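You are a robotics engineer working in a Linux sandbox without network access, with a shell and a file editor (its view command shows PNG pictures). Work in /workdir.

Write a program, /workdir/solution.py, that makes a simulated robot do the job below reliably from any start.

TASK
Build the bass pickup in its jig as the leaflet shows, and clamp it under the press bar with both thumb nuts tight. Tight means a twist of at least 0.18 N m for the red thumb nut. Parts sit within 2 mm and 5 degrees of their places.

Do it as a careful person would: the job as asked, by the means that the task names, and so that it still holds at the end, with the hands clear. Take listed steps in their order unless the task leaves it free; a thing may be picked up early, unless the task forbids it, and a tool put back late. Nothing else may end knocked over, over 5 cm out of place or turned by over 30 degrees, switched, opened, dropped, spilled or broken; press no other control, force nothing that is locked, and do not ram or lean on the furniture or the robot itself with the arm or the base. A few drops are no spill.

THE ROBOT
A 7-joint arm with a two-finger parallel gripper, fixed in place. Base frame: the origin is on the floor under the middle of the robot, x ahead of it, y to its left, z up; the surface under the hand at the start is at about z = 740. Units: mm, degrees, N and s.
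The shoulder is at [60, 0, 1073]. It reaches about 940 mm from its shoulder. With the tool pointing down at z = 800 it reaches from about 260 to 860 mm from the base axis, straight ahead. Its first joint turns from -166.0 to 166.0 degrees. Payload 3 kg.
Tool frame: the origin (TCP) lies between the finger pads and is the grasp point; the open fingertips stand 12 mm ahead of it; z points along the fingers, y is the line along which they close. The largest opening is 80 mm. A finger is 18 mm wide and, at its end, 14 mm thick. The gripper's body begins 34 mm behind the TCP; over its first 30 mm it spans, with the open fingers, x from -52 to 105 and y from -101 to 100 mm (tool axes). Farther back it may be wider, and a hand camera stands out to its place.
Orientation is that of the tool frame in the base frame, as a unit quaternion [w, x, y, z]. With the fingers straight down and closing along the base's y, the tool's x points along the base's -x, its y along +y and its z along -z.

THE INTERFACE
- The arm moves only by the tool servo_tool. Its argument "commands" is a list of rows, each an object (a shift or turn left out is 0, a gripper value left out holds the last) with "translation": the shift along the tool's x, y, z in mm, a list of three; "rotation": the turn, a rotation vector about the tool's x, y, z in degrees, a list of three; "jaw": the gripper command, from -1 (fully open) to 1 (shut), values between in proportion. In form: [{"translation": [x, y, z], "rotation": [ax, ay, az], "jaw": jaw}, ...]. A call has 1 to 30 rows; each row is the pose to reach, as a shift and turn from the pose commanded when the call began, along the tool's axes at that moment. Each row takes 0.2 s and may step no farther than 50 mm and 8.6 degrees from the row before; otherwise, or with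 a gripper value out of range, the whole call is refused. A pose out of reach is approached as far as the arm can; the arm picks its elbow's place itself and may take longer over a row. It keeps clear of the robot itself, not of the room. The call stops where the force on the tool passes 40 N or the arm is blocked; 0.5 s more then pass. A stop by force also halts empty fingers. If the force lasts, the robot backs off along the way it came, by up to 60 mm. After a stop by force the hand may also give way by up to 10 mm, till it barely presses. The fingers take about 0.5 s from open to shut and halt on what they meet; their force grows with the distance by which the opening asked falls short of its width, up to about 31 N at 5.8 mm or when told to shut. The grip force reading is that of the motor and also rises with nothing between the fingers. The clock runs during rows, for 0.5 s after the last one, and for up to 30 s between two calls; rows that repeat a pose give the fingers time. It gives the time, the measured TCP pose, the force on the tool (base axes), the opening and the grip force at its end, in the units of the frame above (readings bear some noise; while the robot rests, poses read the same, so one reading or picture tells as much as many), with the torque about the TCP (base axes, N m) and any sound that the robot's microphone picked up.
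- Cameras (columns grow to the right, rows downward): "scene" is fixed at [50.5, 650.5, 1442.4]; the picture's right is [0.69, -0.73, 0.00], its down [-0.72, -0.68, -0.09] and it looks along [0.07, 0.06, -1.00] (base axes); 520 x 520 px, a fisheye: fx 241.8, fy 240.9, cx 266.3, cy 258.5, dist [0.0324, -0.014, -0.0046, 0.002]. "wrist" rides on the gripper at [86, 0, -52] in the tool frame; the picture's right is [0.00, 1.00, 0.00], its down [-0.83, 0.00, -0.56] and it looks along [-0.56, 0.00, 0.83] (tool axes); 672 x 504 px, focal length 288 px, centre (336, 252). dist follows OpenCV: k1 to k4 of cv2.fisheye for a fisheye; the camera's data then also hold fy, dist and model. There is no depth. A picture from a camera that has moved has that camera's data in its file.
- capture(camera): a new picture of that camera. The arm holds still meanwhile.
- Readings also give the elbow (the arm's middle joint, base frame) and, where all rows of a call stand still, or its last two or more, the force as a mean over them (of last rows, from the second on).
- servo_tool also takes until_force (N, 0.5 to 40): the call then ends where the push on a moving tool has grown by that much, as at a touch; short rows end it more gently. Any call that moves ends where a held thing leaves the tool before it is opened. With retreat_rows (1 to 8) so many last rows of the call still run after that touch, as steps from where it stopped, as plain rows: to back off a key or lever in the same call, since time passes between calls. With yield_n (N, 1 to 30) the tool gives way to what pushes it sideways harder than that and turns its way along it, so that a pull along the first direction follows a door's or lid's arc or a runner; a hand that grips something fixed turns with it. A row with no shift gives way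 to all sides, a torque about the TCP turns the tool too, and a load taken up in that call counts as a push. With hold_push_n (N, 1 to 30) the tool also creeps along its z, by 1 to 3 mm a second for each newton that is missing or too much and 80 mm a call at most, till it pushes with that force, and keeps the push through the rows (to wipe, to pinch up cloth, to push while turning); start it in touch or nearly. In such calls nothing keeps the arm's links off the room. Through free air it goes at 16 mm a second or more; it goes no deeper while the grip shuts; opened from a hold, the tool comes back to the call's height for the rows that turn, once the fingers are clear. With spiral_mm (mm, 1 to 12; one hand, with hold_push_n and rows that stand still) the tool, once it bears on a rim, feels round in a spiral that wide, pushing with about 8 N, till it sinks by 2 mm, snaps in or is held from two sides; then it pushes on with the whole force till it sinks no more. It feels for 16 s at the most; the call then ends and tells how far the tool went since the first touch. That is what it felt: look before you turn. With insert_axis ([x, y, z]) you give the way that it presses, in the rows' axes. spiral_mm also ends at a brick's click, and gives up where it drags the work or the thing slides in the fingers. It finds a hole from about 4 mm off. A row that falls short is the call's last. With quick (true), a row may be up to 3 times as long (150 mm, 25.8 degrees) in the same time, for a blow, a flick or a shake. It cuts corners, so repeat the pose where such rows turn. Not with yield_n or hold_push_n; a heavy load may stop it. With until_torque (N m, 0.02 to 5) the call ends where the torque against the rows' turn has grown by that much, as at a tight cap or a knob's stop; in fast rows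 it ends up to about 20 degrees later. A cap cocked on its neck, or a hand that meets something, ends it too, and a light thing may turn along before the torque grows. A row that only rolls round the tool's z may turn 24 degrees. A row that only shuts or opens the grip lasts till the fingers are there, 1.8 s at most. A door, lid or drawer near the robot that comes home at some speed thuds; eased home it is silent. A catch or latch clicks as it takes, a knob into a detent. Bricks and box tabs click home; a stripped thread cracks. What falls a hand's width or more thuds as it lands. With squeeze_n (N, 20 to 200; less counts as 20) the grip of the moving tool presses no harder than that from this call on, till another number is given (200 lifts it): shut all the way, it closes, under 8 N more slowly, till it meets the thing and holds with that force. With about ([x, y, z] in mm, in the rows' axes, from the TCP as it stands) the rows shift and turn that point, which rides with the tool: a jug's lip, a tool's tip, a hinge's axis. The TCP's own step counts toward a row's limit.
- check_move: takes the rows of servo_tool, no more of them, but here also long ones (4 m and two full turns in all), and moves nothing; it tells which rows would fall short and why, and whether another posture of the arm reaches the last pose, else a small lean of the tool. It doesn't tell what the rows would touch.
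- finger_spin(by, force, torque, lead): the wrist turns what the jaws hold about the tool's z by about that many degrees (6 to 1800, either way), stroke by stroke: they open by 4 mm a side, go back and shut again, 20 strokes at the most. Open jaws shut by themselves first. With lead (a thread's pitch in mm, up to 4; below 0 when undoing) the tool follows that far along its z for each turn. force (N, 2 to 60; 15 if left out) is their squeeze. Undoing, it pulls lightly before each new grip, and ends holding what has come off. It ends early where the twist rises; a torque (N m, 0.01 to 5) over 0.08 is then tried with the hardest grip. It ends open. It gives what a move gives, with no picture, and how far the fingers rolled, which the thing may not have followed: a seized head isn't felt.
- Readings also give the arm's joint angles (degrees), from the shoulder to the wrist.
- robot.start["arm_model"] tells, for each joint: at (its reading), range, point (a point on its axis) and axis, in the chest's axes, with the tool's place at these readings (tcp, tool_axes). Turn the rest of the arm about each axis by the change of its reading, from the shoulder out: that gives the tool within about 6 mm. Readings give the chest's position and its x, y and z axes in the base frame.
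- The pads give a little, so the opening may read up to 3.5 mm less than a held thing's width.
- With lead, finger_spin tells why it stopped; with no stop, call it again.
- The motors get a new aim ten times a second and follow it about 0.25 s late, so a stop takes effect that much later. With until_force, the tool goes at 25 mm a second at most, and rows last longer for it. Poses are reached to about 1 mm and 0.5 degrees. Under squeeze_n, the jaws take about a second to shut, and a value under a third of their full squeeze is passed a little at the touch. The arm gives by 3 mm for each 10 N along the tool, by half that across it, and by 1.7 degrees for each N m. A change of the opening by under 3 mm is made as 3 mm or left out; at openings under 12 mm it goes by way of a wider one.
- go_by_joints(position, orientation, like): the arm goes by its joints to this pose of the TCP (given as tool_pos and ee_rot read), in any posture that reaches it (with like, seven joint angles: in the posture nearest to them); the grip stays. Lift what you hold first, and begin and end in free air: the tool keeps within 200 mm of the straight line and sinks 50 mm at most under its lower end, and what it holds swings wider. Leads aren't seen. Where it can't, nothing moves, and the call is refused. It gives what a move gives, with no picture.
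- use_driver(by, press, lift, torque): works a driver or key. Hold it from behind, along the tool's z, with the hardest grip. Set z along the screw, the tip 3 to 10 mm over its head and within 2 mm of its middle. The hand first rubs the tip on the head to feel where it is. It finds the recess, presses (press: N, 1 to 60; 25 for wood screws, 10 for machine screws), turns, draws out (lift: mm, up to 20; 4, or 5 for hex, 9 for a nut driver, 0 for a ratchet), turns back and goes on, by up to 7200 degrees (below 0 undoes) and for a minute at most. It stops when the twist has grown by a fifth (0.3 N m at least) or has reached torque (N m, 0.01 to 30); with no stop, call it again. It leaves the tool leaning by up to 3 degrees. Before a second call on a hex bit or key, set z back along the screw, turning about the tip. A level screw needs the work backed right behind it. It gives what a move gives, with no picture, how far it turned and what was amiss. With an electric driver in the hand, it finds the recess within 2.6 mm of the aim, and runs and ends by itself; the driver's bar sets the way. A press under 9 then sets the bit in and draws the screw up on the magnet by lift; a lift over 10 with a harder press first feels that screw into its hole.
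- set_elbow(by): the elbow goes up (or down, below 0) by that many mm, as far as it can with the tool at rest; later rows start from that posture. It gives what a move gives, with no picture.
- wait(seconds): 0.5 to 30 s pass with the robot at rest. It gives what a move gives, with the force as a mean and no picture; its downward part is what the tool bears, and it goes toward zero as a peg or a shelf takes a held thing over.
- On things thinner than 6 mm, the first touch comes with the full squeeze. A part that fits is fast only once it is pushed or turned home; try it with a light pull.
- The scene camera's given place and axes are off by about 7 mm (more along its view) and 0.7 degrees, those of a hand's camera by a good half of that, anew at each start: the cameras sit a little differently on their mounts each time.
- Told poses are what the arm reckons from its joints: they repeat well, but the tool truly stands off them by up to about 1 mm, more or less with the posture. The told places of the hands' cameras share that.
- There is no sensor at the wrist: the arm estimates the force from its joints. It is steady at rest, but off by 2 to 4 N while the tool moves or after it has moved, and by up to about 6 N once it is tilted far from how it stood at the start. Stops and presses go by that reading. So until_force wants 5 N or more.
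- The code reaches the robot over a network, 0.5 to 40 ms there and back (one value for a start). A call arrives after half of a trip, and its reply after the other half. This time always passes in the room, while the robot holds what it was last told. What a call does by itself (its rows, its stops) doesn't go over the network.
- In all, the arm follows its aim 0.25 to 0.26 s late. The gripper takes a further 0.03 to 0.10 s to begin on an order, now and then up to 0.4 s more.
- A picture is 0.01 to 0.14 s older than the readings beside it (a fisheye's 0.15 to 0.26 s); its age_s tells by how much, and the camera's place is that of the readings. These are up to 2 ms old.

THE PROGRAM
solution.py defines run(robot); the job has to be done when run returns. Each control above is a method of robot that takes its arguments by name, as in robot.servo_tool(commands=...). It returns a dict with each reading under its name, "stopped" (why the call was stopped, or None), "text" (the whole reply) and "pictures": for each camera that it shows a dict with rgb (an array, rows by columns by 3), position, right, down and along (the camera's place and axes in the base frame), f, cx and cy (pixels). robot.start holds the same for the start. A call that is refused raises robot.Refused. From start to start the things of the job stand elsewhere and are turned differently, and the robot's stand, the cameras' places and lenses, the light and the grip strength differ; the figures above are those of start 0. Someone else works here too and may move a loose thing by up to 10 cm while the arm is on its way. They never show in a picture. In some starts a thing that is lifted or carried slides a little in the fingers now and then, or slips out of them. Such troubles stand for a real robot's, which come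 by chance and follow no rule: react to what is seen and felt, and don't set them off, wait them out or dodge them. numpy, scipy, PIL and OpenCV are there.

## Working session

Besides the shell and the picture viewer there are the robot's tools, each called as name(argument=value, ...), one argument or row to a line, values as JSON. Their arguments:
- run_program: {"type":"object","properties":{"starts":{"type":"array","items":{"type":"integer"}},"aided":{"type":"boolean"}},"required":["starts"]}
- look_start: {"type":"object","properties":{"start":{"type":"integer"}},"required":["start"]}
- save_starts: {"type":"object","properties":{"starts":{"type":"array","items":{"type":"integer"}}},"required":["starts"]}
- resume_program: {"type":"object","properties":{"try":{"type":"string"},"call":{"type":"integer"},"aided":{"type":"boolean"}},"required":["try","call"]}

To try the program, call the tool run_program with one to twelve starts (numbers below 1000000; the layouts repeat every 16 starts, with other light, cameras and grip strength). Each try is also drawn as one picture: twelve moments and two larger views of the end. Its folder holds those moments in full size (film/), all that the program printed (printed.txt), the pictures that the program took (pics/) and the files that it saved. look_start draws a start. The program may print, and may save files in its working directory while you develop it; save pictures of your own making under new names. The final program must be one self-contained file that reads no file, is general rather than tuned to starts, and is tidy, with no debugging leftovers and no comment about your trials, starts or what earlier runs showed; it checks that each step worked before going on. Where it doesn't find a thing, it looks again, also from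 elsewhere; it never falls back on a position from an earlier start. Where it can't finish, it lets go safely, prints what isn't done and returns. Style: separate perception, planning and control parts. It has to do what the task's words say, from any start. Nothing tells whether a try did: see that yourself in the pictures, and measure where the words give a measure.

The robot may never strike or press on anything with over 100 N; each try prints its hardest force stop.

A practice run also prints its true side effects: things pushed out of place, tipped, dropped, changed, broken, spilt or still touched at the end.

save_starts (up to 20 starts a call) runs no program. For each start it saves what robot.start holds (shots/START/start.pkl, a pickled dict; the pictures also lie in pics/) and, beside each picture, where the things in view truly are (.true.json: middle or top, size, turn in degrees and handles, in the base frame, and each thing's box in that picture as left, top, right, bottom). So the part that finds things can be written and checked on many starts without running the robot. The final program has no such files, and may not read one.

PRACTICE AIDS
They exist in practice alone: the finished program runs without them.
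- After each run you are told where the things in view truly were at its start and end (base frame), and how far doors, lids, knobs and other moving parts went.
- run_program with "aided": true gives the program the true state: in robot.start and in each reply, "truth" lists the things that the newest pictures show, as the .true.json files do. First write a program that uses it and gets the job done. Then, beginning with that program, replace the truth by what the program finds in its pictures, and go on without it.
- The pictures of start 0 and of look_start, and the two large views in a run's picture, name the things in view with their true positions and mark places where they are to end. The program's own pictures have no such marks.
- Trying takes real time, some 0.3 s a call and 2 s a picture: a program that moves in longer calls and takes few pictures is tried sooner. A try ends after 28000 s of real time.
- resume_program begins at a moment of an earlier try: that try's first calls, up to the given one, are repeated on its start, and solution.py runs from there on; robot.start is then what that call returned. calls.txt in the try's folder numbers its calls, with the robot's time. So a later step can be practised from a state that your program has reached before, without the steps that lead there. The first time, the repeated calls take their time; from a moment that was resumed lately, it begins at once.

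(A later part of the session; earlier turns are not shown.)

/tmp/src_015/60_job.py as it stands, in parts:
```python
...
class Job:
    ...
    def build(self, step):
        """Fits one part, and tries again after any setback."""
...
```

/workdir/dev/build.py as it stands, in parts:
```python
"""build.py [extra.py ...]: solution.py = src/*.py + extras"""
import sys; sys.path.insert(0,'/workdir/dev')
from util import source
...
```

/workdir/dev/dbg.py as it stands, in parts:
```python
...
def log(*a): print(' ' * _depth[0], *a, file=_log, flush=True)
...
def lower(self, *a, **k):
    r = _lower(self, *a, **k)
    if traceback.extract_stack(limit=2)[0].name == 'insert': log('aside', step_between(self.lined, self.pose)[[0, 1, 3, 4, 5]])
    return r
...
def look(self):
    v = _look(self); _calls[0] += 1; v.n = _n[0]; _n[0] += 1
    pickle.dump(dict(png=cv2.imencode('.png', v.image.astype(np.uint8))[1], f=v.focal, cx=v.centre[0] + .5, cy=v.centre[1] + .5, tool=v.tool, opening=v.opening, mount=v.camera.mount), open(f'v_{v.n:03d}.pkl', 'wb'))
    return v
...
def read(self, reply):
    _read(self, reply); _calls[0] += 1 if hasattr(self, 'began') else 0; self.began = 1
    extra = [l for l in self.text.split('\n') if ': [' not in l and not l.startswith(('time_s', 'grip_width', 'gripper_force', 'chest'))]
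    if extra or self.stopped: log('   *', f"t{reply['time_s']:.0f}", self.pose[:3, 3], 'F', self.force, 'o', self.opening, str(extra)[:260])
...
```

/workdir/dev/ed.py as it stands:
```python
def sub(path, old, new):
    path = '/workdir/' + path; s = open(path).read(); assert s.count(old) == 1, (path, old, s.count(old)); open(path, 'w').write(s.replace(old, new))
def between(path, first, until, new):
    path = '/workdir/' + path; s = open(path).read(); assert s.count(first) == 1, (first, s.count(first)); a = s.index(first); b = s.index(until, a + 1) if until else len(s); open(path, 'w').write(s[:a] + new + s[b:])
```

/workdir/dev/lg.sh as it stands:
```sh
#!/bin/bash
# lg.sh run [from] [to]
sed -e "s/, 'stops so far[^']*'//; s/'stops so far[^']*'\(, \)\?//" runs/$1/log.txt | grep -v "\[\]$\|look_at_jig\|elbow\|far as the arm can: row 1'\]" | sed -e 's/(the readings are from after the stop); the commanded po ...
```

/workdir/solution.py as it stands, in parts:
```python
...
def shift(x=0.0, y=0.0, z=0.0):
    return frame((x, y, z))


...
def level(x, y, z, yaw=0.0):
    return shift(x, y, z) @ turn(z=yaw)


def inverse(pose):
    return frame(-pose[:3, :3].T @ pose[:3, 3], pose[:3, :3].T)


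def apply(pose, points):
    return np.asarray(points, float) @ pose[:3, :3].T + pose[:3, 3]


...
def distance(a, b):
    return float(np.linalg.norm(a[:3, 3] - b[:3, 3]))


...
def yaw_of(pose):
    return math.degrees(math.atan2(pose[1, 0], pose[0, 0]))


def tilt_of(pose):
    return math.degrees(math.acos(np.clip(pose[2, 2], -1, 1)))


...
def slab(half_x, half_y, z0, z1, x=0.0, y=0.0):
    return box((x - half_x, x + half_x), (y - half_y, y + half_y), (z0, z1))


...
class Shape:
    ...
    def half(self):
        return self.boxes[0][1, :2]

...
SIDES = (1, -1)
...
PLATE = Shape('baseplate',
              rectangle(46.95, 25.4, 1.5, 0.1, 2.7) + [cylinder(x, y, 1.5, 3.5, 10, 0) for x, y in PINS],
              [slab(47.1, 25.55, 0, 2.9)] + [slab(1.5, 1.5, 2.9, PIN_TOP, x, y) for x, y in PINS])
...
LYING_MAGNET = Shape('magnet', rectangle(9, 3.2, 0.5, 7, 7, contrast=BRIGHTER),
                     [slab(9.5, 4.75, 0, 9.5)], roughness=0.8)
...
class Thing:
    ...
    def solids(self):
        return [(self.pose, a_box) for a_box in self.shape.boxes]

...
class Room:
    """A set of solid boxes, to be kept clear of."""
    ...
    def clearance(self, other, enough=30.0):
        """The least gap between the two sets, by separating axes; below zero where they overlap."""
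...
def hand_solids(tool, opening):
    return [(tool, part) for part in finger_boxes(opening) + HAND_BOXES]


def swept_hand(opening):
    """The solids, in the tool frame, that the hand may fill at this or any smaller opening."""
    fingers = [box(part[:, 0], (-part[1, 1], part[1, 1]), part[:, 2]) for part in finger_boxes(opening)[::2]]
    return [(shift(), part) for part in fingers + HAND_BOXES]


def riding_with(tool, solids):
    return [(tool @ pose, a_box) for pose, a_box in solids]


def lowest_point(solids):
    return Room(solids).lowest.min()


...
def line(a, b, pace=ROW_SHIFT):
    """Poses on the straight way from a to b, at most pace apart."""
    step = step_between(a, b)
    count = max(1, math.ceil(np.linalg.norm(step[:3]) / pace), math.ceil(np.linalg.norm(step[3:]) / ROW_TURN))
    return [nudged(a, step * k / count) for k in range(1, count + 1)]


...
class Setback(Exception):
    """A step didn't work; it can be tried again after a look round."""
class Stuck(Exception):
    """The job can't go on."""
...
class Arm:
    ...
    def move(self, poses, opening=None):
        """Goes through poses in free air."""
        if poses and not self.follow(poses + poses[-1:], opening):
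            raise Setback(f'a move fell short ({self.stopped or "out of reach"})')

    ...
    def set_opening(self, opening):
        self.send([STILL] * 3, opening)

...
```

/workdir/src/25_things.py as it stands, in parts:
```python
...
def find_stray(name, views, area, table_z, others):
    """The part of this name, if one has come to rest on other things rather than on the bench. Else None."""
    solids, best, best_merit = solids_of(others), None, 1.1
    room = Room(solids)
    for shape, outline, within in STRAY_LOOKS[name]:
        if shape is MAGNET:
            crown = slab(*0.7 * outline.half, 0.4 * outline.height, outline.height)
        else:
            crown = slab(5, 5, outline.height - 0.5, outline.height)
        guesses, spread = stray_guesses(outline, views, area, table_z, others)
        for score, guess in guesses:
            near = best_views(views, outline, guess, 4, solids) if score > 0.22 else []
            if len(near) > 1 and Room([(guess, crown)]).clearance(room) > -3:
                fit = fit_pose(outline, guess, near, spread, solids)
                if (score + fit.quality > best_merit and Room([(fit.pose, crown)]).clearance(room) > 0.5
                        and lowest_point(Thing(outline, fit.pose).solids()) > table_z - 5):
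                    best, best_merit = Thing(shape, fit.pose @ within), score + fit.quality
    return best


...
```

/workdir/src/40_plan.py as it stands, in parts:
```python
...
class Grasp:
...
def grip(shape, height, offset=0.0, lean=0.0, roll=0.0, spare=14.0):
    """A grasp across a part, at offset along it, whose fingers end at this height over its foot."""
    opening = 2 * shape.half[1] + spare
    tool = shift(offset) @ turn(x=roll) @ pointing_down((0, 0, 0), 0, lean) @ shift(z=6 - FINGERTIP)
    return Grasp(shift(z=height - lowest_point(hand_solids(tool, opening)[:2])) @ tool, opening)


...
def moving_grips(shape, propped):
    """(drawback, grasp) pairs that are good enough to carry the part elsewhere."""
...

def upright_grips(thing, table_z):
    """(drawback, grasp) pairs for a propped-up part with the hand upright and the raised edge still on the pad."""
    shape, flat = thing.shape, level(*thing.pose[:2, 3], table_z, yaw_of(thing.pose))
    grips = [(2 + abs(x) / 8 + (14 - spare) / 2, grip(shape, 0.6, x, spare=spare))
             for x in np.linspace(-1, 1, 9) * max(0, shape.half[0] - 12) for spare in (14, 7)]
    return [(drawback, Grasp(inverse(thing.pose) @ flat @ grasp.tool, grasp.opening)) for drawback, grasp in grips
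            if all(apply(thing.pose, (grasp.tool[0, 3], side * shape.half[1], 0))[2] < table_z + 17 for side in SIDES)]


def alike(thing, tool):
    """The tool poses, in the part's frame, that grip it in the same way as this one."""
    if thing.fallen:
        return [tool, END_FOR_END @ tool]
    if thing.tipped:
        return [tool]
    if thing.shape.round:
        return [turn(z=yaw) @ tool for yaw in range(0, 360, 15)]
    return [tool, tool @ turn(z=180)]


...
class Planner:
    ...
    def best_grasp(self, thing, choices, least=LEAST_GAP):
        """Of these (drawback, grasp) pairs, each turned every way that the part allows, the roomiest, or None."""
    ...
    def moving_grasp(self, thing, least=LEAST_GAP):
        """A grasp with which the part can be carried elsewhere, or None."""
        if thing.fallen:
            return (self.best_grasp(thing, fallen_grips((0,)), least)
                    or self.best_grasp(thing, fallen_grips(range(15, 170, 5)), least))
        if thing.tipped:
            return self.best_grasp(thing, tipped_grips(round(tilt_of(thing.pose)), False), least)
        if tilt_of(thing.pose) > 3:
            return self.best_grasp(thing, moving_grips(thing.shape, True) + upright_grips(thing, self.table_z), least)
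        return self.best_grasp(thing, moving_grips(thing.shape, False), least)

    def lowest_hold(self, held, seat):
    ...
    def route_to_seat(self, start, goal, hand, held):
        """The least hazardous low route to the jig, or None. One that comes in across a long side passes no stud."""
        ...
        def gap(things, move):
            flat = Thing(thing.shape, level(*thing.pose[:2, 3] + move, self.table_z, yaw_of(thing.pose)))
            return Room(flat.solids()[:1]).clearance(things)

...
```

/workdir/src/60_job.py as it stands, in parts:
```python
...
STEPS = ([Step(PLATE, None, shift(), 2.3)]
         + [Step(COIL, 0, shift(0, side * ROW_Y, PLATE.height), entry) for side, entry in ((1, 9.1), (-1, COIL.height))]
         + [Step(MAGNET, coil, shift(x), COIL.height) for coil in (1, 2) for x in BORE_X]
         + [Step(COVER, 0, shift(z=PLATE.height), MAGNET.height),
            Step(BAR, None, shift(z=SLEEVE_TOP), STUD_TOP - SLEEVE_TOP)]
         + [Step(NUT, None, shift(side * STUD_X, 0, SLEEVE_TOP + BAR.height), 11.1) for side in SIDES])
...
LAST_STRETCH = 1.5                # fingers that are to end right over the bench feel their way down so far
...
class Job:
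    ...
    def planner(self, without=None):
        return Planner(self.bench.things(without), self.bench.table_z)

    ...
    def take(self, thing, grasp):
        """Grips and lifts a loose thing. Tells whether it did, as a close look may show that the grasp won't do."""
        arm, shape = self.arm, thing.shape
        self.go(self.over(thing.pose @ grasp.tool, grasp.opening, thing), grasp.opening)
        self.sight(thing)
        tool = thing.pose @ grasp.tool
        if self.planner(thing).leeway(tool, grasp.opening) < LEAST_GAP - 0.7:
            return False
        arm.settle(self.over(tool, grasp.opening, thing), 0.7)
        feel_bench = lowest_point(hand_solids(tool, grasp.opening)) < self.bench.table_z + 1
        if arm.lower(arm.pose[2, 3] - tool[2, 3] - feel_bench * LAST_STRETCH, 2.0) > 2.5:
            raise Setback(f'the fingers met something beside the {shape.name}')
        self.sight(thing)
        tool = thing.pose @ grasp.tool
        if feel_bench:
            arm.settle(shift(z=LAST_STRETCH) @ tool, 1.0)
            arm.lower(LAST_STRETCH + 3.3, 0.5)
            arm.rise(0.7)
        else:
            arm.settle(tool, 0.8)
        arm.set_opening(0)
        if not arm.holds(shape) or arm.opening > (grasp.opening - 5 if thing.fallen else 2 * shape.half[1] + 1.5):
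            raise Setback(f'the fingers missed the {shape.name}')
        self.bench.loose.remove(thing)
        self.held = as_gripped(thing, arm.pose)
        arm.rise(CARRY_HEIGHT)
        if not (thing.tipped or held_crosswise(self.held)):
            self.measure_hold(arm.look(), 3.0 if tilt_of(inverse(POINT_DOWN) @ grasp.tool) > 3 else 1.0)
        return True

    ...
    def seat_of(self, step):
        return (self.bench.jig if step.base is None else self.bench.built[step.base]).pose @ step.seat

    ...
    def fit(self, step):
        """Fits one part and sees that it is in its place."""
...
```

View /tmp/c5.png

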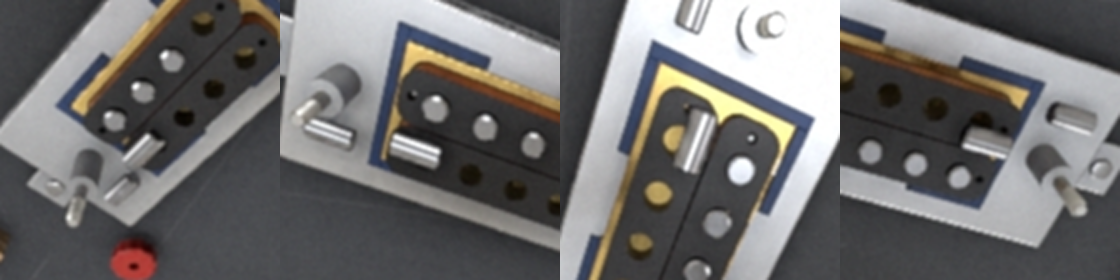

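```bash
cd /workdir; cat > /tmp/e.py <<'EOF'
import sys; sys.path.insert(0,'/workdir/dev')
from ed import *
sub('src/25_things.py','''                if (score + fit.quality > best_merit and Room([(fit.pose, crown)]).clearance(room) > 0.5
                        and lowest_point(Thing(outline, fit.pose).solids()) > table_z - 5):
                    best, best_merit = Thing(shape, fit.pose @ within), score + fit.quality
''','''                merit = score + fit.quality - 0.1 * (outline is LYING_MAGNET)
                if (merit > best_merit and Room([(fit.pose, crown)]).clearance(room) > 0.5
                        and lowest_point(Thing(outline, fit.pose).solids()) > table_z - 5):
                    best, best_merit = Thing(shape, fit.pose @ within), merit
''')
between('src/40_plan.py','def upright_grips(','def alike(','''def upright_grips(thing, table_z):
    """(drawback, grasp) pairs for a propped-up part with the hand upright and the raised edge still on the pad.

    Over anything but the bench, the fingertips keep a gap.
    """
    shape, foot_z = thing.shape, lowest_point(thing.solids())
    floor = table_z if foot_z < table_z + 3 else foot_z + 2.2
    flat = level(*thing.pose[:2, 3], floor, yaw_of(thing.pose))
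    grips = [(2 + abs(x) / 8 + (14 - spare) / 2, grip(shape, 0.6, x, spare=spare))
             for x in np.linspace(-1, 1, 9) * max(0, shape.half[0] - 12) for spare in (14, 7)]
    return [(drawback, Grasp(inverse(thing.pose) @ flat @ grasp.tool, grasp.opening)) for drawback, grasp in grips
            if all(apply(thing.pose, (grasp.tool[0, 3], side * shape.half[1], 0))[2] < floor + 17 for side in SIDES)]


''')
sub('src/40_plan.py','''        if tilt_of(thing.pose) > 3:
            return self.best_grasp(thing, moving_grips(thing.shape, True) + upright_grips(thing, self.table_z), least)
        return self.best_grasp(thing, moving_grips(thing.shape, False), least)
''','''        propped = tilt_of(thing.pose) > 3
        upright = upright_grips(thing, self.table_z) if propped or thing.shape is PLATE else []
        return self.best_grasp(thing, moving_grips(thing.shape, propped) + upright, least)
''')
sub('src/60_job.py','''        feel_bench = lowest_point(hand_solids(tool, grasp.opening)) < self.bench.table_z + 1
        if arm.lower(arm.pose[2, 3] - tool[2, 3] - feel_bench * LAST_STRETCH, 2.0) > 2.5:''','''        feel_floor = shape is PLATE or lowest_point(hand_solids(tool, grasp.opening)) < self.bench.table_z + 1
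        if arm.lower(arm.pose[2, 3] - tool[2, 3] - feel_floor * LAST_STRETCH, 2.0) > 2.5:''')
sub('src/60_job.py','        if feel_bench:\n','        if feel_floor:\n')
EOF
python3 /tmp/e.py; cat dev/ed.py; cat > dev/drop2.py <<'EOF'
# practice only: lets go of parts on the way near the jig, to exercise the recovery
_R = [None]; _dropped = collections.Counter(); _insert = Job.insert
_DROPS = __DROPS__; _LAST = __LAST__
def _truth(self, name):
    j = self.bench.jig.pose; reply = self.arm.robot.capture(camera='wrist'); _calls[0] += 1
    for t in reply.get('truth') or []:
        c = apply(inverse(j), np.array(t['centre'], float))
        if name.split()[-1][:4] in t['name'] and np.abs(c[:2]).max() < 140 and 'holder' not in t['name'] and 'rest' not in t['name']:
            log('TRUE', t['name'], np.array(t['centre']), 'jig frame', c, 'yaw', t.get('yaw'), 'tilt', t.get('tilt'))
def insert(self, step):
    r = _R[0] = _R[0] or np.random.default_rng(int(self.arm.look().image.sum()) % 100000)
    k = [i for i, s in enumerate(STEPS) if s is step][0]
    if _dropped[k] < _DROPS.get(k, 0):
        _dropped[k] += 1
        arm = self.arm; goal = self.seat_of(step) @ shift(z=step.entry + 8.5) @ inverse(self.held.pose)
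        way = self.planner().route_to_seat(arm.pose, goal, swept_hand(arm.opening), self.held)
        poses = [p for a, b in itertools.pairwise([arm.pose] + way) for p in line(a, b, 4)]
        jig = Room([(self.bench.jig.pose, slab(90, 43, -20, 200))])
        near = [i for i, p in enumerate(poses) if Room(riding_with(p, self.held.solids())).clearance(jig) < 0 and distance(p, goal) > 2]
        at = poses[r.choice(near)]; i = min(range(len(way)), key=lambda i: distance(way[i], at))
        arm.move(way[:i] + line(way[i - 1] if i else arm.pose, at))
        log('DROP', step.shape.name, 'jig frame', apply(inverse(self.bench.jig.pose), (at @ self.held.pose)[:3, 3]))
        arm.set_opening(min(80, arm.opening + 12)); self.held = None; self.just_dropped = step.shape.name
        raise Setback('practice drop of the ' + step.shape.name)
    return _insert(self, step)
Job.insert = insert
_recover = Job.recover
def recover(self):
    _recover(self)
    if getattr(self, 'just_dropped', None): _truth(self, self.just_dropped); self.just_dropped = None
Job.recover = recover
_persist = Job.persist
def persist(self, action, *a, attempts=8):
    if a and isinstance(a[0], Step):
        k = [i for i, s in enumerate(STEPS) if s is a[0]][0]; attempts += _DROPS.get(k, 0)
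        if k > _LAST: raise Stuck('practice ends here')
    return _persist(self, action, *a, attempts=attempts)
Job.persist = persist
EOF
cat > dev/mk.sh <<'EOF'
#!/bin/bash
# mk.sh "{step: drops}" last_step
sed "s/__DROPS__/$1/; s/__LAST__/$2/" dev/drop2.py > /tmp/drop2.py; python3 dev/build.py dev/dbg.py /tmp/drop2.py
EOF
chmod +x dev/mk.sh; dev/mk.sh "{0:3,1:1,2:1}" 2; cat dev/build.py; python3 -c "import ast;ast.parse(open('solution.py').read())"
```

```text
def sub(path, old, new):
    path = '/workdir/' + path; s = open(path).read(); assert s.count(old) == 1, (path, old, s.count(old)); open(path, 'w').write(s.replace(old, new))
def between(path, first, until, new):
    path = '/workdir/' + path; s = open(path).read(); assert s.count(first) == 1, (first, s.count(first)); a = s.index(first); b = s.index(until, a + 1) if until else len(s); open(path, 'w').write(s[:a] + new + s[b:])
"""build.py [extra.py ...]: solution.py = src/*.py + extras"""
import sys; sys.path.insert(0,'/workdir/dev')
from util import source
open('/workdir/solution.py','w').write(source()+''.join('\n\n'+open(f).read() for f in sys.argv[1:]))
compile(open('/workdir/solution.py').read(),'solution.py','exec')
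```

run_program(
  starts=[0,2,3,7,9,12],
  aided=true,
)

```text
start 0: the program ran to its end; ended at 1092 s after 497 calls; force stops 0; side effects: none; picture: runs/051_start0/film.png
truly, at the start (base frame, mm): brass baseplate middle [623.0, 626.0, 746.0], turned 129.0 degrees; wound coil middle [548.0, 232.0, 747.0], turned 30.0 degrees; wound coil middle [669.0, 477.0, 747.0], turned -31.0 degrees; rod magnet middle [777.0, 56.0, 749.0], turned 62.0 degrees; rod magnet middle [468.0, 49.0, 749.0], turned 139.0 degrees; rod magnet middle [545.0, 158.0, 749.0], turned -25.0 degrees; rod magnet middle [479.0, 166.0, 749.0], turned 120.0 degrees; rod magnet middle [464.0, 19.0, 749.0], turned 17.0 degrees; rod magnet middle [607.0, -25.0, 749.0], turned -66.0 degrees; pickup cover shell middle [534.0, 375.0, 748.0], turned -92.0 degrees; press bar middle [700.0, 100.0, 746.0], turned -93.0 degrees; red thumb nut middle [654.0, -45.0, 747.0], turned -86.0 degrees; red thumb nut middle [462.0, -58.0, 747.0], turned -138.0 degrees; magnet holder middle [610.0, 75.0, 748.0], turned -90.0 degrees
truly, at the end (base frame, mm): brass baseplate middle [645.0, 300.0, 762.0], turned 90.0 degrees; wound coil middle [548.0, 232.0, 747.0], turned 30.0 degrees; wound coil middle [634.0, 301.0, 766.0], turned 90.0 degrees; rod magnet middle [545.0, 158.0, 749.0], turned -25.0 degrees; rod magnet middle [479.0, 166.0, 749.0], turned 120.0 degrees; rod magnet middle [607.0, -25.0, 749.0], turned -66.0 degrees; rod magnet middle [713.0, 396.0, 749.0], turned 15.0 degrees; pickup cover shell middle [534.0, 232.0, 756.0], turned -126.0 degrees; press bar middle [700.0, 100.0, 746.0], turned -93.0 degrees; red thumb nut middle [654.0, -45.0, 747.0], turned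 -86.0 degrees; red thumb nut middle [462.0, -58.0, 747.0], turned -138.0 degrees; plate rest middle [585.0, 500.0, 745.0], turned -90.0 degrees; pickup leaflet middle [878.0, 351.0, 873.0], turned -90.0 degrees
Trying again: practice drop of the baseplate.
Trying again: the fingers missed the baseplate.
Trying again: the fingers missed the baseplate.
Trying again: the fingertips did not land on the baseplate.
Trying again: a move fell short (stopped in row 10: the held thing left the tool; the commanded pose is now the measured one).
Trying again: practice drop of the baseplate.
Trying again: a move fell short (stopped in row 4: the held thing left the tool; the commanded pose is now the measured one).
Trying again: a move fell short (stopped in row 4: the held thing left the tool; the commanded pose is now the measured one).
Trying again: practice drop of the coil.
Stopped: no coil is to be found. Not done: fit a coil (1), fit a magnet (8), fit a cover (1), fit a press bar (1), fit a thumb nut (2), tighten a thumb nut (2).
real time 1063 s, 497 calls, 177 pictures

start 2: the program ran to its end; ended at 509 s after 317 calls; force stops 0; side effects: none; picture: runs/051_start2/film.png
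truly, at the start (base frame, mm): brass baseplate middle [583.0, 414.0, 753.0], turned 154.0 degrees; wound coil middle [734.0, 192.0, 747.0], turned -63.0 degrees; wound coil middle [531.0, 161.0, 747.0], turned 131.0 degrees; rod magnet middle [441.0, -26.0, 749.0], turned -19.0 degrees; rod magnet middle [682.0, 64.0, 749.0], turned -28.0 degrees; rod magnet middle [530.0, 259.0, 749.0], turned -159.0 degrees; rod magnet middle [578.0, 280.0, 749.0], turned 143.0 degrees; rod magnet middle [383.0, 17.0, 749.0], turned -82.0 degrees; rod magnet middle [601.0, 85.0, 749.0], turned 20.0 degrees; rod magnet middle [493.0, -69.0, 749.0], turned 33.0 degrees; pickup cover shell middle [710.0, 498.0, 748.0], turned 109.0 degrees; press bar middle [891.0, -81.0, 746.0], turned -163.0 degrees; red thumb nut middle [619.0, -221.0, 747.0], turned -34.0 degrees; red thumb nut middle [704.0, -103.0, 747.0], turned 26.0 degrees; plate rest middle [626.0, 415.0, 745.0], turned -103.0 degrees
truly, at the end (base frame, mm): brass baseplate middle [645.0, 200.0, 762.0], turned 90.0 degrees; wound coil middle [657.0, 200.0, 766.0], turned -90.0 degrees; wound coil middle [634.0, 200.0, 766.0], turned 90.0 degrees; rod magnet middle [530.0, 259.0, 749.0], turned -159.0 degrees; rod magnet middle [572.0, 271.0, 745.0], turned 143.0 degrees; rod magnet middle [601.0, 85.0, 749.0], turned 20.0 degrees; pickup cover shell middle [710.0, 498.0, 748.0], turned 109.0 degrees; press bar middle [891.0, -81.0, 746.0], turned -163.0 degrees; red thumb nut middle [619.0, -221.0, 747.0], turned -34.0 degrees; pickup leaflet middle [895.0, 251.0, 873.0], turned -96.0 degrees; plate rest middle [626.0, 415.0, 745.0], turned -103.0 degrees; magnet holder middle [610.0, -25.0, 748.0], turned -90.0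 degrees
Trying again: a move fell short (stopped in row 4: the held thing left the tool; the commanded pose is now the measured one).
Trying again: the baseplate no longer lies as it did.
Trying again: practice drop of the baseplate.
Trying again: practice drop of the baseplate.
Trying again: practice drop of the coil.
Trying again: practice drop of the coil.
Stopped: practice ends here. Not done: fit a magnet (8), fit a cover (1), fit a press bar (1), fit a thumb nut (2), tighten a thumb nut (2).
real time 461 s, 317 calls, 99 pictures

start 3: the program ran to its end; ended at 540 s after 330 calls; force stops 0; side effects: none; picture: runs/051_start3/film.png
truly, at the start (base frame, mm): brass baseplate middle [457.0, 257.0, 746.0], turned -97.0 degrees; wound coil middle [712.0, 493.0, 747.0], turned -90.0 degrees; rod magnet middle [905.0, 88.0, 749.0], turned -153.0 degrees; rod magnet middle [751.0, 394.0, 749.0], turned 77.0 degrees; rod magnet middle [724.0, 292.0, 749.0], turned 79.0 degrees; rod magnet middle [492.0, 175.0, 749.0], turned -50.0 degrees; rod magnet middle [599.0, 189.0, 749.0], turned -31.0 degrees; rod magnet middle [788.0, 42.0, 749.0], turned -4.0 degrees; rod magnet middle [773.0, 281.0, 749.0], turned 111.0 degrees; rod magnet middle [592.0, 417.0, 749.0], turned 165.0 degrees; pickup cover shell middle [567.0, 636.0, 748.0], turned 155.0 degrees; press bar middle [718.0, 65.0, 746.0], turned -104.0 degrees; red thumb nut middle [648.0, -89.0, 747.0], turned 119.0 degrees; red thumb nut middle [475.0, 77.0, 747.0], turned 46.0 degrees; magnet holder middle [610.0, 75.0, 748.0], turned -90.0 degrees
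truly, at the end (base frame, mm): brass baseplate middle [645.0, 300.0, 762.0], turned -90.0 degrees; wound coil middle [656.0, 300.0, 766.0], turned -90.0 degrees; wound coil middle [633.0, 300.0, 766.0], turned -90.0 degrees; rod magnet middle [751.0, 394.0, 749.0], turned 77.0 degrees; rod magnet middle [765.0, 307.0, 745.0], turned -93.0 degrees; rod magnet middle [599.0, 189.0, 749.0], turned -31.0 degrees; rod magnet middle [773.0, 281.0, 749.0], turned 111.0 degrees; rod magnet middle [592.0, 417.0, 749.0], turned 165.0 degrees; pickup cover shell middle [567.0, 636.0, 748.0], turned 155.0 degrees; press bar middle [718.0, 65.0, 746.0], turned -104.0 degrees; plate rest middle [585.0, 500.0, 745.0], turned -90.0 degrees; pickup leaflet middle [910.0, 372.0, 873.0], turned -88.0 degrees; magnet holder middle [610.0, 75.0, 748.0], turned -90.0 degrees
Trying again: practice drop of the baseplate.
Trying again: practice drop of the baseplate.
Trying again: practice drop of the baseplate.
Trying again: practice drop of the coil.
Trying again: practice drop of the coil.
Stopped: practice ends here. Not done: fit a magnet (8), fit a cover (1), fit a press bar (1), fit a thumb nut (2), tighten a thumb nut (2).
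real time 463 s, 330 calls, 109 pictures

start 7: the program ran to its end; ended at 569 s after 351 calls; force stops 1, the hardest at 40 N; side effects: none; picture: runs/051_start7/film.png
truly, at the start (base frame, mm): brass baseplate middle [71.0, 747.0, 746.0], turned 139.0 degrees; wound coil middle [547.0, 649.0, 747.0], turned 94.0 degrees; wound coil middle [351.0, 507.0, 747.0], turned 88.0 degrees; rod magnet middle [629.0, 592.0, 749.0], turned -20.0 degrees; rod magnet middle [491.0, 389.0, 749.0], turned 176.0 degrees; rod magnet middle [651.0, 328.0, 749.0], turned -164.0 degrees; rod magnet middle [619.0, 632.0, 749.0], turned 24.0 degrees; rod magnet middle [429.0, 429.0, 749.0], turned -168.0 degrees; rod magnet middle [467.0, 404.0, 749.0], turned 64.0 degrees; rod magnet middle [650.0, 271.0, 749.0], turned 158.0 degrees; pickup cover shell middle [199.0, 657.0, 748.0], turned 122.0 degrees; press bar middle [718.0, 490.0, 746.0], turned -50.0 degrees; red thumb nut middle [541.0, 296.0, 747.0], turned -13.0 degrees; red thumb nut middle [748.0, 333.0, 747.0], turned 89.0 degrees; magnet holder middle [590.0, 414.0, 748.0], turned -45.0 degrees
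truly, at the end (base frame, mm): brass baseplate middle [456.0, 598.0, 762.0], turned 135.0 degrees; wound coil middle [464.0, 606.0, 766.0], turned 135.0 degrees; wound coil middle [448.0, 590.0, 766.0], turned 135.0 degrees; rod magnet middle [340.0, 680.0, 749.0], turned -163.0 degrees; rod magnet middle [619.0, 632.0, 749.0], turned 24.0 degrees; rod magnet middle [429.0, 429.0, 749.0], turned -168.0 degrees; pickup cover shell middle [199.0, 657.0, 748.0], turned 122.0 degrees; press bar middle [718.0, 490.0, 746.0], turned -50.0 degrees; red thumb nut middle [541.0, 296.0, 747.0], turned -13.0 degrees; red thumb nut middle [748.0, 333.0, 747.0], turned 89.0 degrees; pickup leaflet middle [642.0, 796.0, 873.0], turned -47.0 degrees; plate rest middle [272.0, 697.0, 745.0], turned -45.0 degrees; magnet holder middle [590.0, 414.0, 748.0], turned -45.0 degrees
Trying again: practice drop of the baseplate.
Trying again: the baseplate is not seen in the fingers.
Trying again: practice drop of the baseplate.
Trying again: practice drop of the baseplate.
Trying again: practice drop of the coil.
Trying again: practice drop of the coil.
Stopped: practice ends here. Not done: fit a magnet (8), fit a cover (1), fit a press bar (1), fit a thumb nut (2), tighten a thumb nut (2).
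real time 489 s, 351 calls, 111 pictures

start 9: the program ran to its end; ended at 389 s after 240 calls; force stops 0; side effects: none; picture: runs/051_start9/film.png
truly, at the start (base frame, mm): brass baseplate middle [598.0, 457.0, 753.0], turned -125.0 degrees; wound coil middle [750.0, 540.0, 747.0], turned 88.0 degrees; wound coil middle [452.0, 469.0, 747.0], turned -24.0 degrees; rod magnet middle [579.0, -39.0, 749.0], turned -50.0 degrees; rod magnet middle [469.0, 61.0, 749.0], turned 159.0 degrees; rod magnet middle [717.0, 209.0, 749.0], turned 142.0 degrees; rod magnet middle [514.0, 10.0, 749.0], turned 155.0 degrees; rod magnet middle [510.0, 168.0, 749.0], turned -159.0 degrees; rod magnet middle [742.0, 360.0, 749.0], turned 81.0 degrees; rod magnet middle [734.0, 63.0, 749.0], turned 131.0 degrees; rod magnet middle [550.0, 292.0, 749.0], turned -175.0 degrees; pickup cover shell middle [639.0, 633.0, 748.0], turned -49.0 degrees; press bar middle [789.0, -5.0, 746.0], turned 167.0 degrees; red thumb nut middle [518.0, 236.0, 747.0], turned -84.0 degrees; red thumb nut middle [709.0, -91.0, 747.0], turned -141.0 degrees; magnet holder middle [610.0, 75.0, 748.0], turned -90.0 degrees
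truly, at the end (base frame, mm): brass baseplate middle [645.0, 300.0, 762.0], turned -90.0 degrees; wound coil middle [656.0, 300.0, 766.0], turned 90.0 degrees; wound coil middle [634.0, 300.0, 766.0], turned -90.0 degrees; rod magnet middle [717.0, 209.0, 749.0], turned 142.0 degrees; rod magnet middle [762.0, 362.0, 745.0], turned 98.0 degrees; rod magnet middle [550.0, 292.0, 749.0], turned -175.0 degrees; pickup cover shell middle [639.0, 633.0, 748.0], turned -49.0 degrees; red thumb nut middle [518.0, 236.0, 747.0], turned -84.0 degrees; pickup leaflet middle [902.0, 362.0, 873.0], turned -95.0 degrees; magnet holder middle [610.0, 75.0, 748.0], turned -90.0 degrees; plate rest middle [584.0, 517.0, 745.0], turned -88.0 degrees
Trying again: practice drop of the baseplate.
Trying again: practice drop of the baseplate.
Trying again: practice drop of the coil.
Trying again: practice drop of the coil.
Stopped: practice ends here. Not done: fit a magnet (8), fit a cover (1), fit a press bar (1), fit a thumb nut (2), tighten a thumb nut (2).
real time 375 s, 240 calls, 79 pictures

start 12: the program ran to its end; ended at 609 s after 369 calls; force stops 0; side effects: none; picture: runs/051_start12/film.png
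truly, at the start (base frame, mm): brass baseplate middle [570.0, 385.0, 754.0], turned -180.0 degrees; wound coil middle [550.0, 217.0, 747.0], turned -75.0 degrees; wound coil middle [747.0, 521.0, 747.0], turned 47.0 degrees; rod magnet middle [563.0, 285.0, 749.0], turned -78.0 degrees; rod magnet middle [689.0, 78.0, 749.0], turned -162.0 degrees; rod magnet middle [698.0, -172.0, 749.0], turned -172.0 degrees; rod magnet middle [733.0, 294.0, 749.0], turned 33.0 degrees; rod magnet middle [673.0, -116.0, 749.0], turned -20.0 degrees; rod magnet middle [765.0, 273.0, 749.0], turned 32.0 degrees; pickup cover shell middle [502.0, 592.0, 748.0], turned 41.0 degrees; press bar middle [747.0, 91.0, 746.0], turned -93.0 degrees; red thumb nut middle [530.0, 136.0, 747.0], turned -40.0 degrees; red thumb nut middle [455.0, 142.0, 747.0], turned 117.0 degrees; plate rest middle [597.0, 431.0, 745.0], turned -96.0 degrees
truly, at the end (base frame, mm): brass baseplate middle [645.0, 200.0, 762.0], turned 90.0 degrees; wound coil middle [633.0, 201.0, 766.0], turned -90.0 degrees; wound coil middle [656.0, 201.0, 766.0], turned -90.0 degrees; rod magnet middle [723.0, 248.0, 749.0], turned -52.0 degrees; rod magnet middle [540.0, 287.0, 745.0], turned -97.0 degrees; rod magnet middle [698.0, -172.0, 749.0], turned -172.0 degrees; rod magnet middle [733.0, 294.0, 749.0], turned 33.0 degrees; rod magnet middle [765.0, 273.0, 749.0], turned 32.0 degrees; pickup cover shell middle [502.0, 592.0, 748.0], turned 41.0 degrees; press bar middle [747.0, 91.0, 746.0], turned -93.0 degrees; red thumb nut middle [530.0, 136.0, 747.0], turned -40.0 degrees; red thumb nut middle [455.0, 142.0, 747.0], turned 117.0 degrees; pickup leaflet middle [887.0, 243.0, 873.0], turned -90.0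 degrees; magnet holder middle [610.0, -25.0, 748.0], turned -90.0 degrees; plate rest middle [591.0, 432.0, 745.0], turned -97.0 degrees
Trying again: the baseplate no longer lies as it did.
Trying again: practice drop of the baseplate.
Trying again: practice drop of the baseplate.
Trying again: practice drop of the baseplate.
Trying again: practice drop of the coil.
Trying again: practice drop of the coil.
Stopped: practice ends here. Not done: fit a magnet (8), fit a cover (1), fit a press bar (1), fit a thumb nut (2), tighten a thumb nut (2).
real time 535 s, 369 calls, 115 pictures
```

```bash
cd /workdir; W=150 dev/lg.sh 051_start0 | grep -v "^fit [a-z]\|^lower\|^lined\|^aside\|touch" | head -110
```

```text
take_stock() #0
fit(baseplate) #56
drag(baseplate@[624.4 625.  740.1]/y129/t0, [11]) #57
slide([23]) #62 -> True
look_around([545.9 601.8 740. ]) #64 -> [2]
take(baseplate@[546.3 602.5 740.1]/y132/t0, G[-0.   0.  12.6] y0 t0 o65) #72
DROP baseplate jig frame [53.7 72.5 12.6]
!! Setback('practice drop of the baseplate')
recover() #84
look_around([573.8 354.1 781. ]) #86 -> [2]
TRUE brass baseplate [574. 354. 762.] jig frame [54.5 71.5  5.6] yaw 98.0 tilt 0
fit(baseplate) #95
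seen_in_place(baseplate) #95
STRAY baseplate [34, 35, 36, 37] baseplate@[573.9 353.7 756.3]/y98/t1 9s
take(baseplate@[573.9 353.7 756.3]/y98/t1, G[ 0.   0.2 14.4] y-0 t1 o65) #97
!! Setback('the fingers missed the baseplate')
recover() #106
look_around([573.9 353.8 772.3]) #108 -> [2]
fit(baseplate) #116
take(baseplate@[578.  354.6 755.9]/y97/t1, G[ 0.   0.2 14.4] y-0 t1 o65) #116
!! Setback('the fingers missed the baseplate')
recover() #124
look_around([578.2 355.  771.8]) #126
update [47, 50] new: ['baseplate@[585.3 358.  740. ]/y91/t0'] gone: ['baseplate@[578.  354.8 756.2]/y97/t1'] -> [2]
fit(baseplate) #134
drag(baseplate@[585.3 358.  740. ]/y91/t0, [15]) #134
!! Setback('the fingertips did not land on the baseplate')
recover() #139
look_around([585.4 332.6 777.1]) #141
update [52, 55] new: ['cover@[533.3 376.8 740. ]/y90/t0', 'baseplate@[583.1 368.3 748.5]/y90/t20'] gone: ['cover@[537.8 376.5 740.3]/y88/t0', 'basepla
fit(baseplate) #150
take(cover@[533.3 376.8 740. ]/y90/t0, G[-0.   0.8 19.8] y0 t8 o63) #150
set_down() #159
* t294 [529.8 191.6 789.4] F [ 0.6  0.8 -0.5] o 0.0 ['stopped in row 10: the held thing left the tool; the commanded pose is now the measured one']
!! Setback('a move fell short (stopped in row 10: the held thing left the tool; the commanded pose is now the measured one)')
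recover() #160
look_around([529.8 191.6 789.4]) #163
update [59, 62] new: ['cover@[535.7 230.7 747.9]/y54/t13'] gone: ['coil@[548.1 231.6 739.5]/y30/t0'] -> [2]
fit(baseplate) #171
STRAY coil [59, 60, 61, 62] None 15s
drag(baseplate@[583.6 368.3 748.7]/y90/t20, [6]) #171
slide([12]) #176 -> False
look_around([572.  407.5 740. ]) #178
update [64, 67] new: ['baseplate@[576.5 395.4 740. ]/y89/t0'] gone: ['baseplate@[572.  407.5 740. ]/y89/t0'] -> [2]
take(baseplate@[576.5 395.4 740. ]/y89/t0, G[23.4  0.  12.6] y0 t0 o65) #186
set_down() #197
take(baseplate@[540. 420. 740.]/y180/t0, G[-0.   0.  12.6] y0 t0 o65) #201
DROP baseplate jig frame [27.9 20.1 58.6]
!! Setback('practice drop of the baseplate')
recover() #213
look_around([625.1 327.  828.7]) #215 -> [2]
TRUE brass baseplate [622. 329. 765.] jig frame [29.5 23.4  8.6] yaw 116.0 tilt 0
fit(baseplate) #224
seen_in_place(baseplate) #224
STRAY baseplate [74, 75, 76, 77] baseplate@[622.2 328.  758.4]/y116/t1 10s
STRAY coil [74, 75, 76, 77] None 14s
take(baseplate@[622.2 328.  758.4]/y116/t1, G[ 3.   0.  12.6] y0 t0 o65) #227
* t459 [625.6 326.9 830.3] F [-1.   0.4 -0.5] o 0.0 ['stopped in row 4: the held thing left the tool; the commanded pose is now the measured one']
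!! Setback('a move fell short (stopped in row 4: the held thing left the tool; the commanded pose is now the measured one)')
recover() #237
look_around([625.6 326.9 830.3]) #239 -> [2]
fit(baseplate) #247
seen_in_place(baseplate) #247
STRAY baseplate [82, 83, 84, 85] baseplate@[612.2 328.  757.8]/y119/t13 9s
STRAY coil [82, 83, 84, 85] None 19s
take(baseplate@[612.2 328.  757.8]/y119/t13, G[-11.7   0.   10.5] y0 t0 o65) #250
set_down() #260
take(baseplate@[540. 360. 740.]/y60/t0, G[-0.   0.  12.6] y0 t0 o65) #264
* t545 [539.8 360.8 782.3] F [-1.1  0.  -0.4] o 0.0 ['stopped in row 4: the held thing left the tool; the commanded pose is now the measured one']
!! Setback('a move fell short (stopped in row 4: the held thing left the tool; the commanded pose is now the measured one)')
recover() #273
look_around([539.8 360.8 782.3]) #275 -> [2]
fit(baseplate) #283
STRAY coil [92, 93, 94, 95] None 15s
take(baseplate@[540.6 361.6 740. ]/y60/t0, G[-0.   0.  12.6] y0 t0 o65) #283
insert(baseplate) #294
seen_in_place(baseplate) #301
fit(coil) #303
seen_in_place(coil) #303
take(coil@[669.2 475.7 740. ]/y148/t0, G[ 3.  0. 21.] y0 t0 o36) #306
DROP coil jig frame [ 43.1 -62.1  12.6]
!! Setback('practice drop of the coil')
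recover() #317
look_around([706.2 345.  790.4]) #319
update [105, 108] new: ['coil@[717.7 339.  740.2]/y114/t0', 'magnet@[713.3 395.1 740. ]/y0/t0'] gone: ['magnet@[706.4 380.9 740. ]/y0/t0'] -> [2]
TRUE wound coil [548. 232. 747.] jig frame [-67.6  97.3  -9.4] yaw 30.0 tilt 0
TRUE wound coil [717. 340. 747.] jig frame [ 40.7 -71.6  -9.4] yaw -66.0 tilt 0
fit(coil) #328
seen_in_place(coil) #328
STRAY coil [105, 106, 107, 108] None 14s
take(coil@[717.7 339.  740.2]/y114/t0, G[-30.4   1.1  20.5] y-2 t14 o36) #330
set_down() #337
take(coil@[660. 460. 740.]/y-150/t0, G[-0.  0. 21.] y-180 t0 o36) #341
insert(coil) #349
seen_in_place(coil) #354
fit(coil) #356
seen_in_place(coil) #356
search_bench(coil) #358
look_around([645.4 299.4 756.4]) #400 -> [2]
STRAY coil [136, 137, 138, 139] None 13s
look_around([610.3  74.6 740.1]) #409 -> [2]
STRAY coil [140, 141, 142, 143] None 14s
look_around([585.5 499.3 739.8]) #418 -> [2]
STRAY coil [144, 145, 146, 147] None 14s
look_around([645.4 299.4 756.4]) #467 -> [2]
STRAY coil [165, 166, 167, 168] None 18s
look_around([610.   74.6 740.1]) #476 -> [2]
STRAY coil [169, 170, 171, 172] None 18s
look_around([585.4 499.7 740.1]) #485 -> [2]
```

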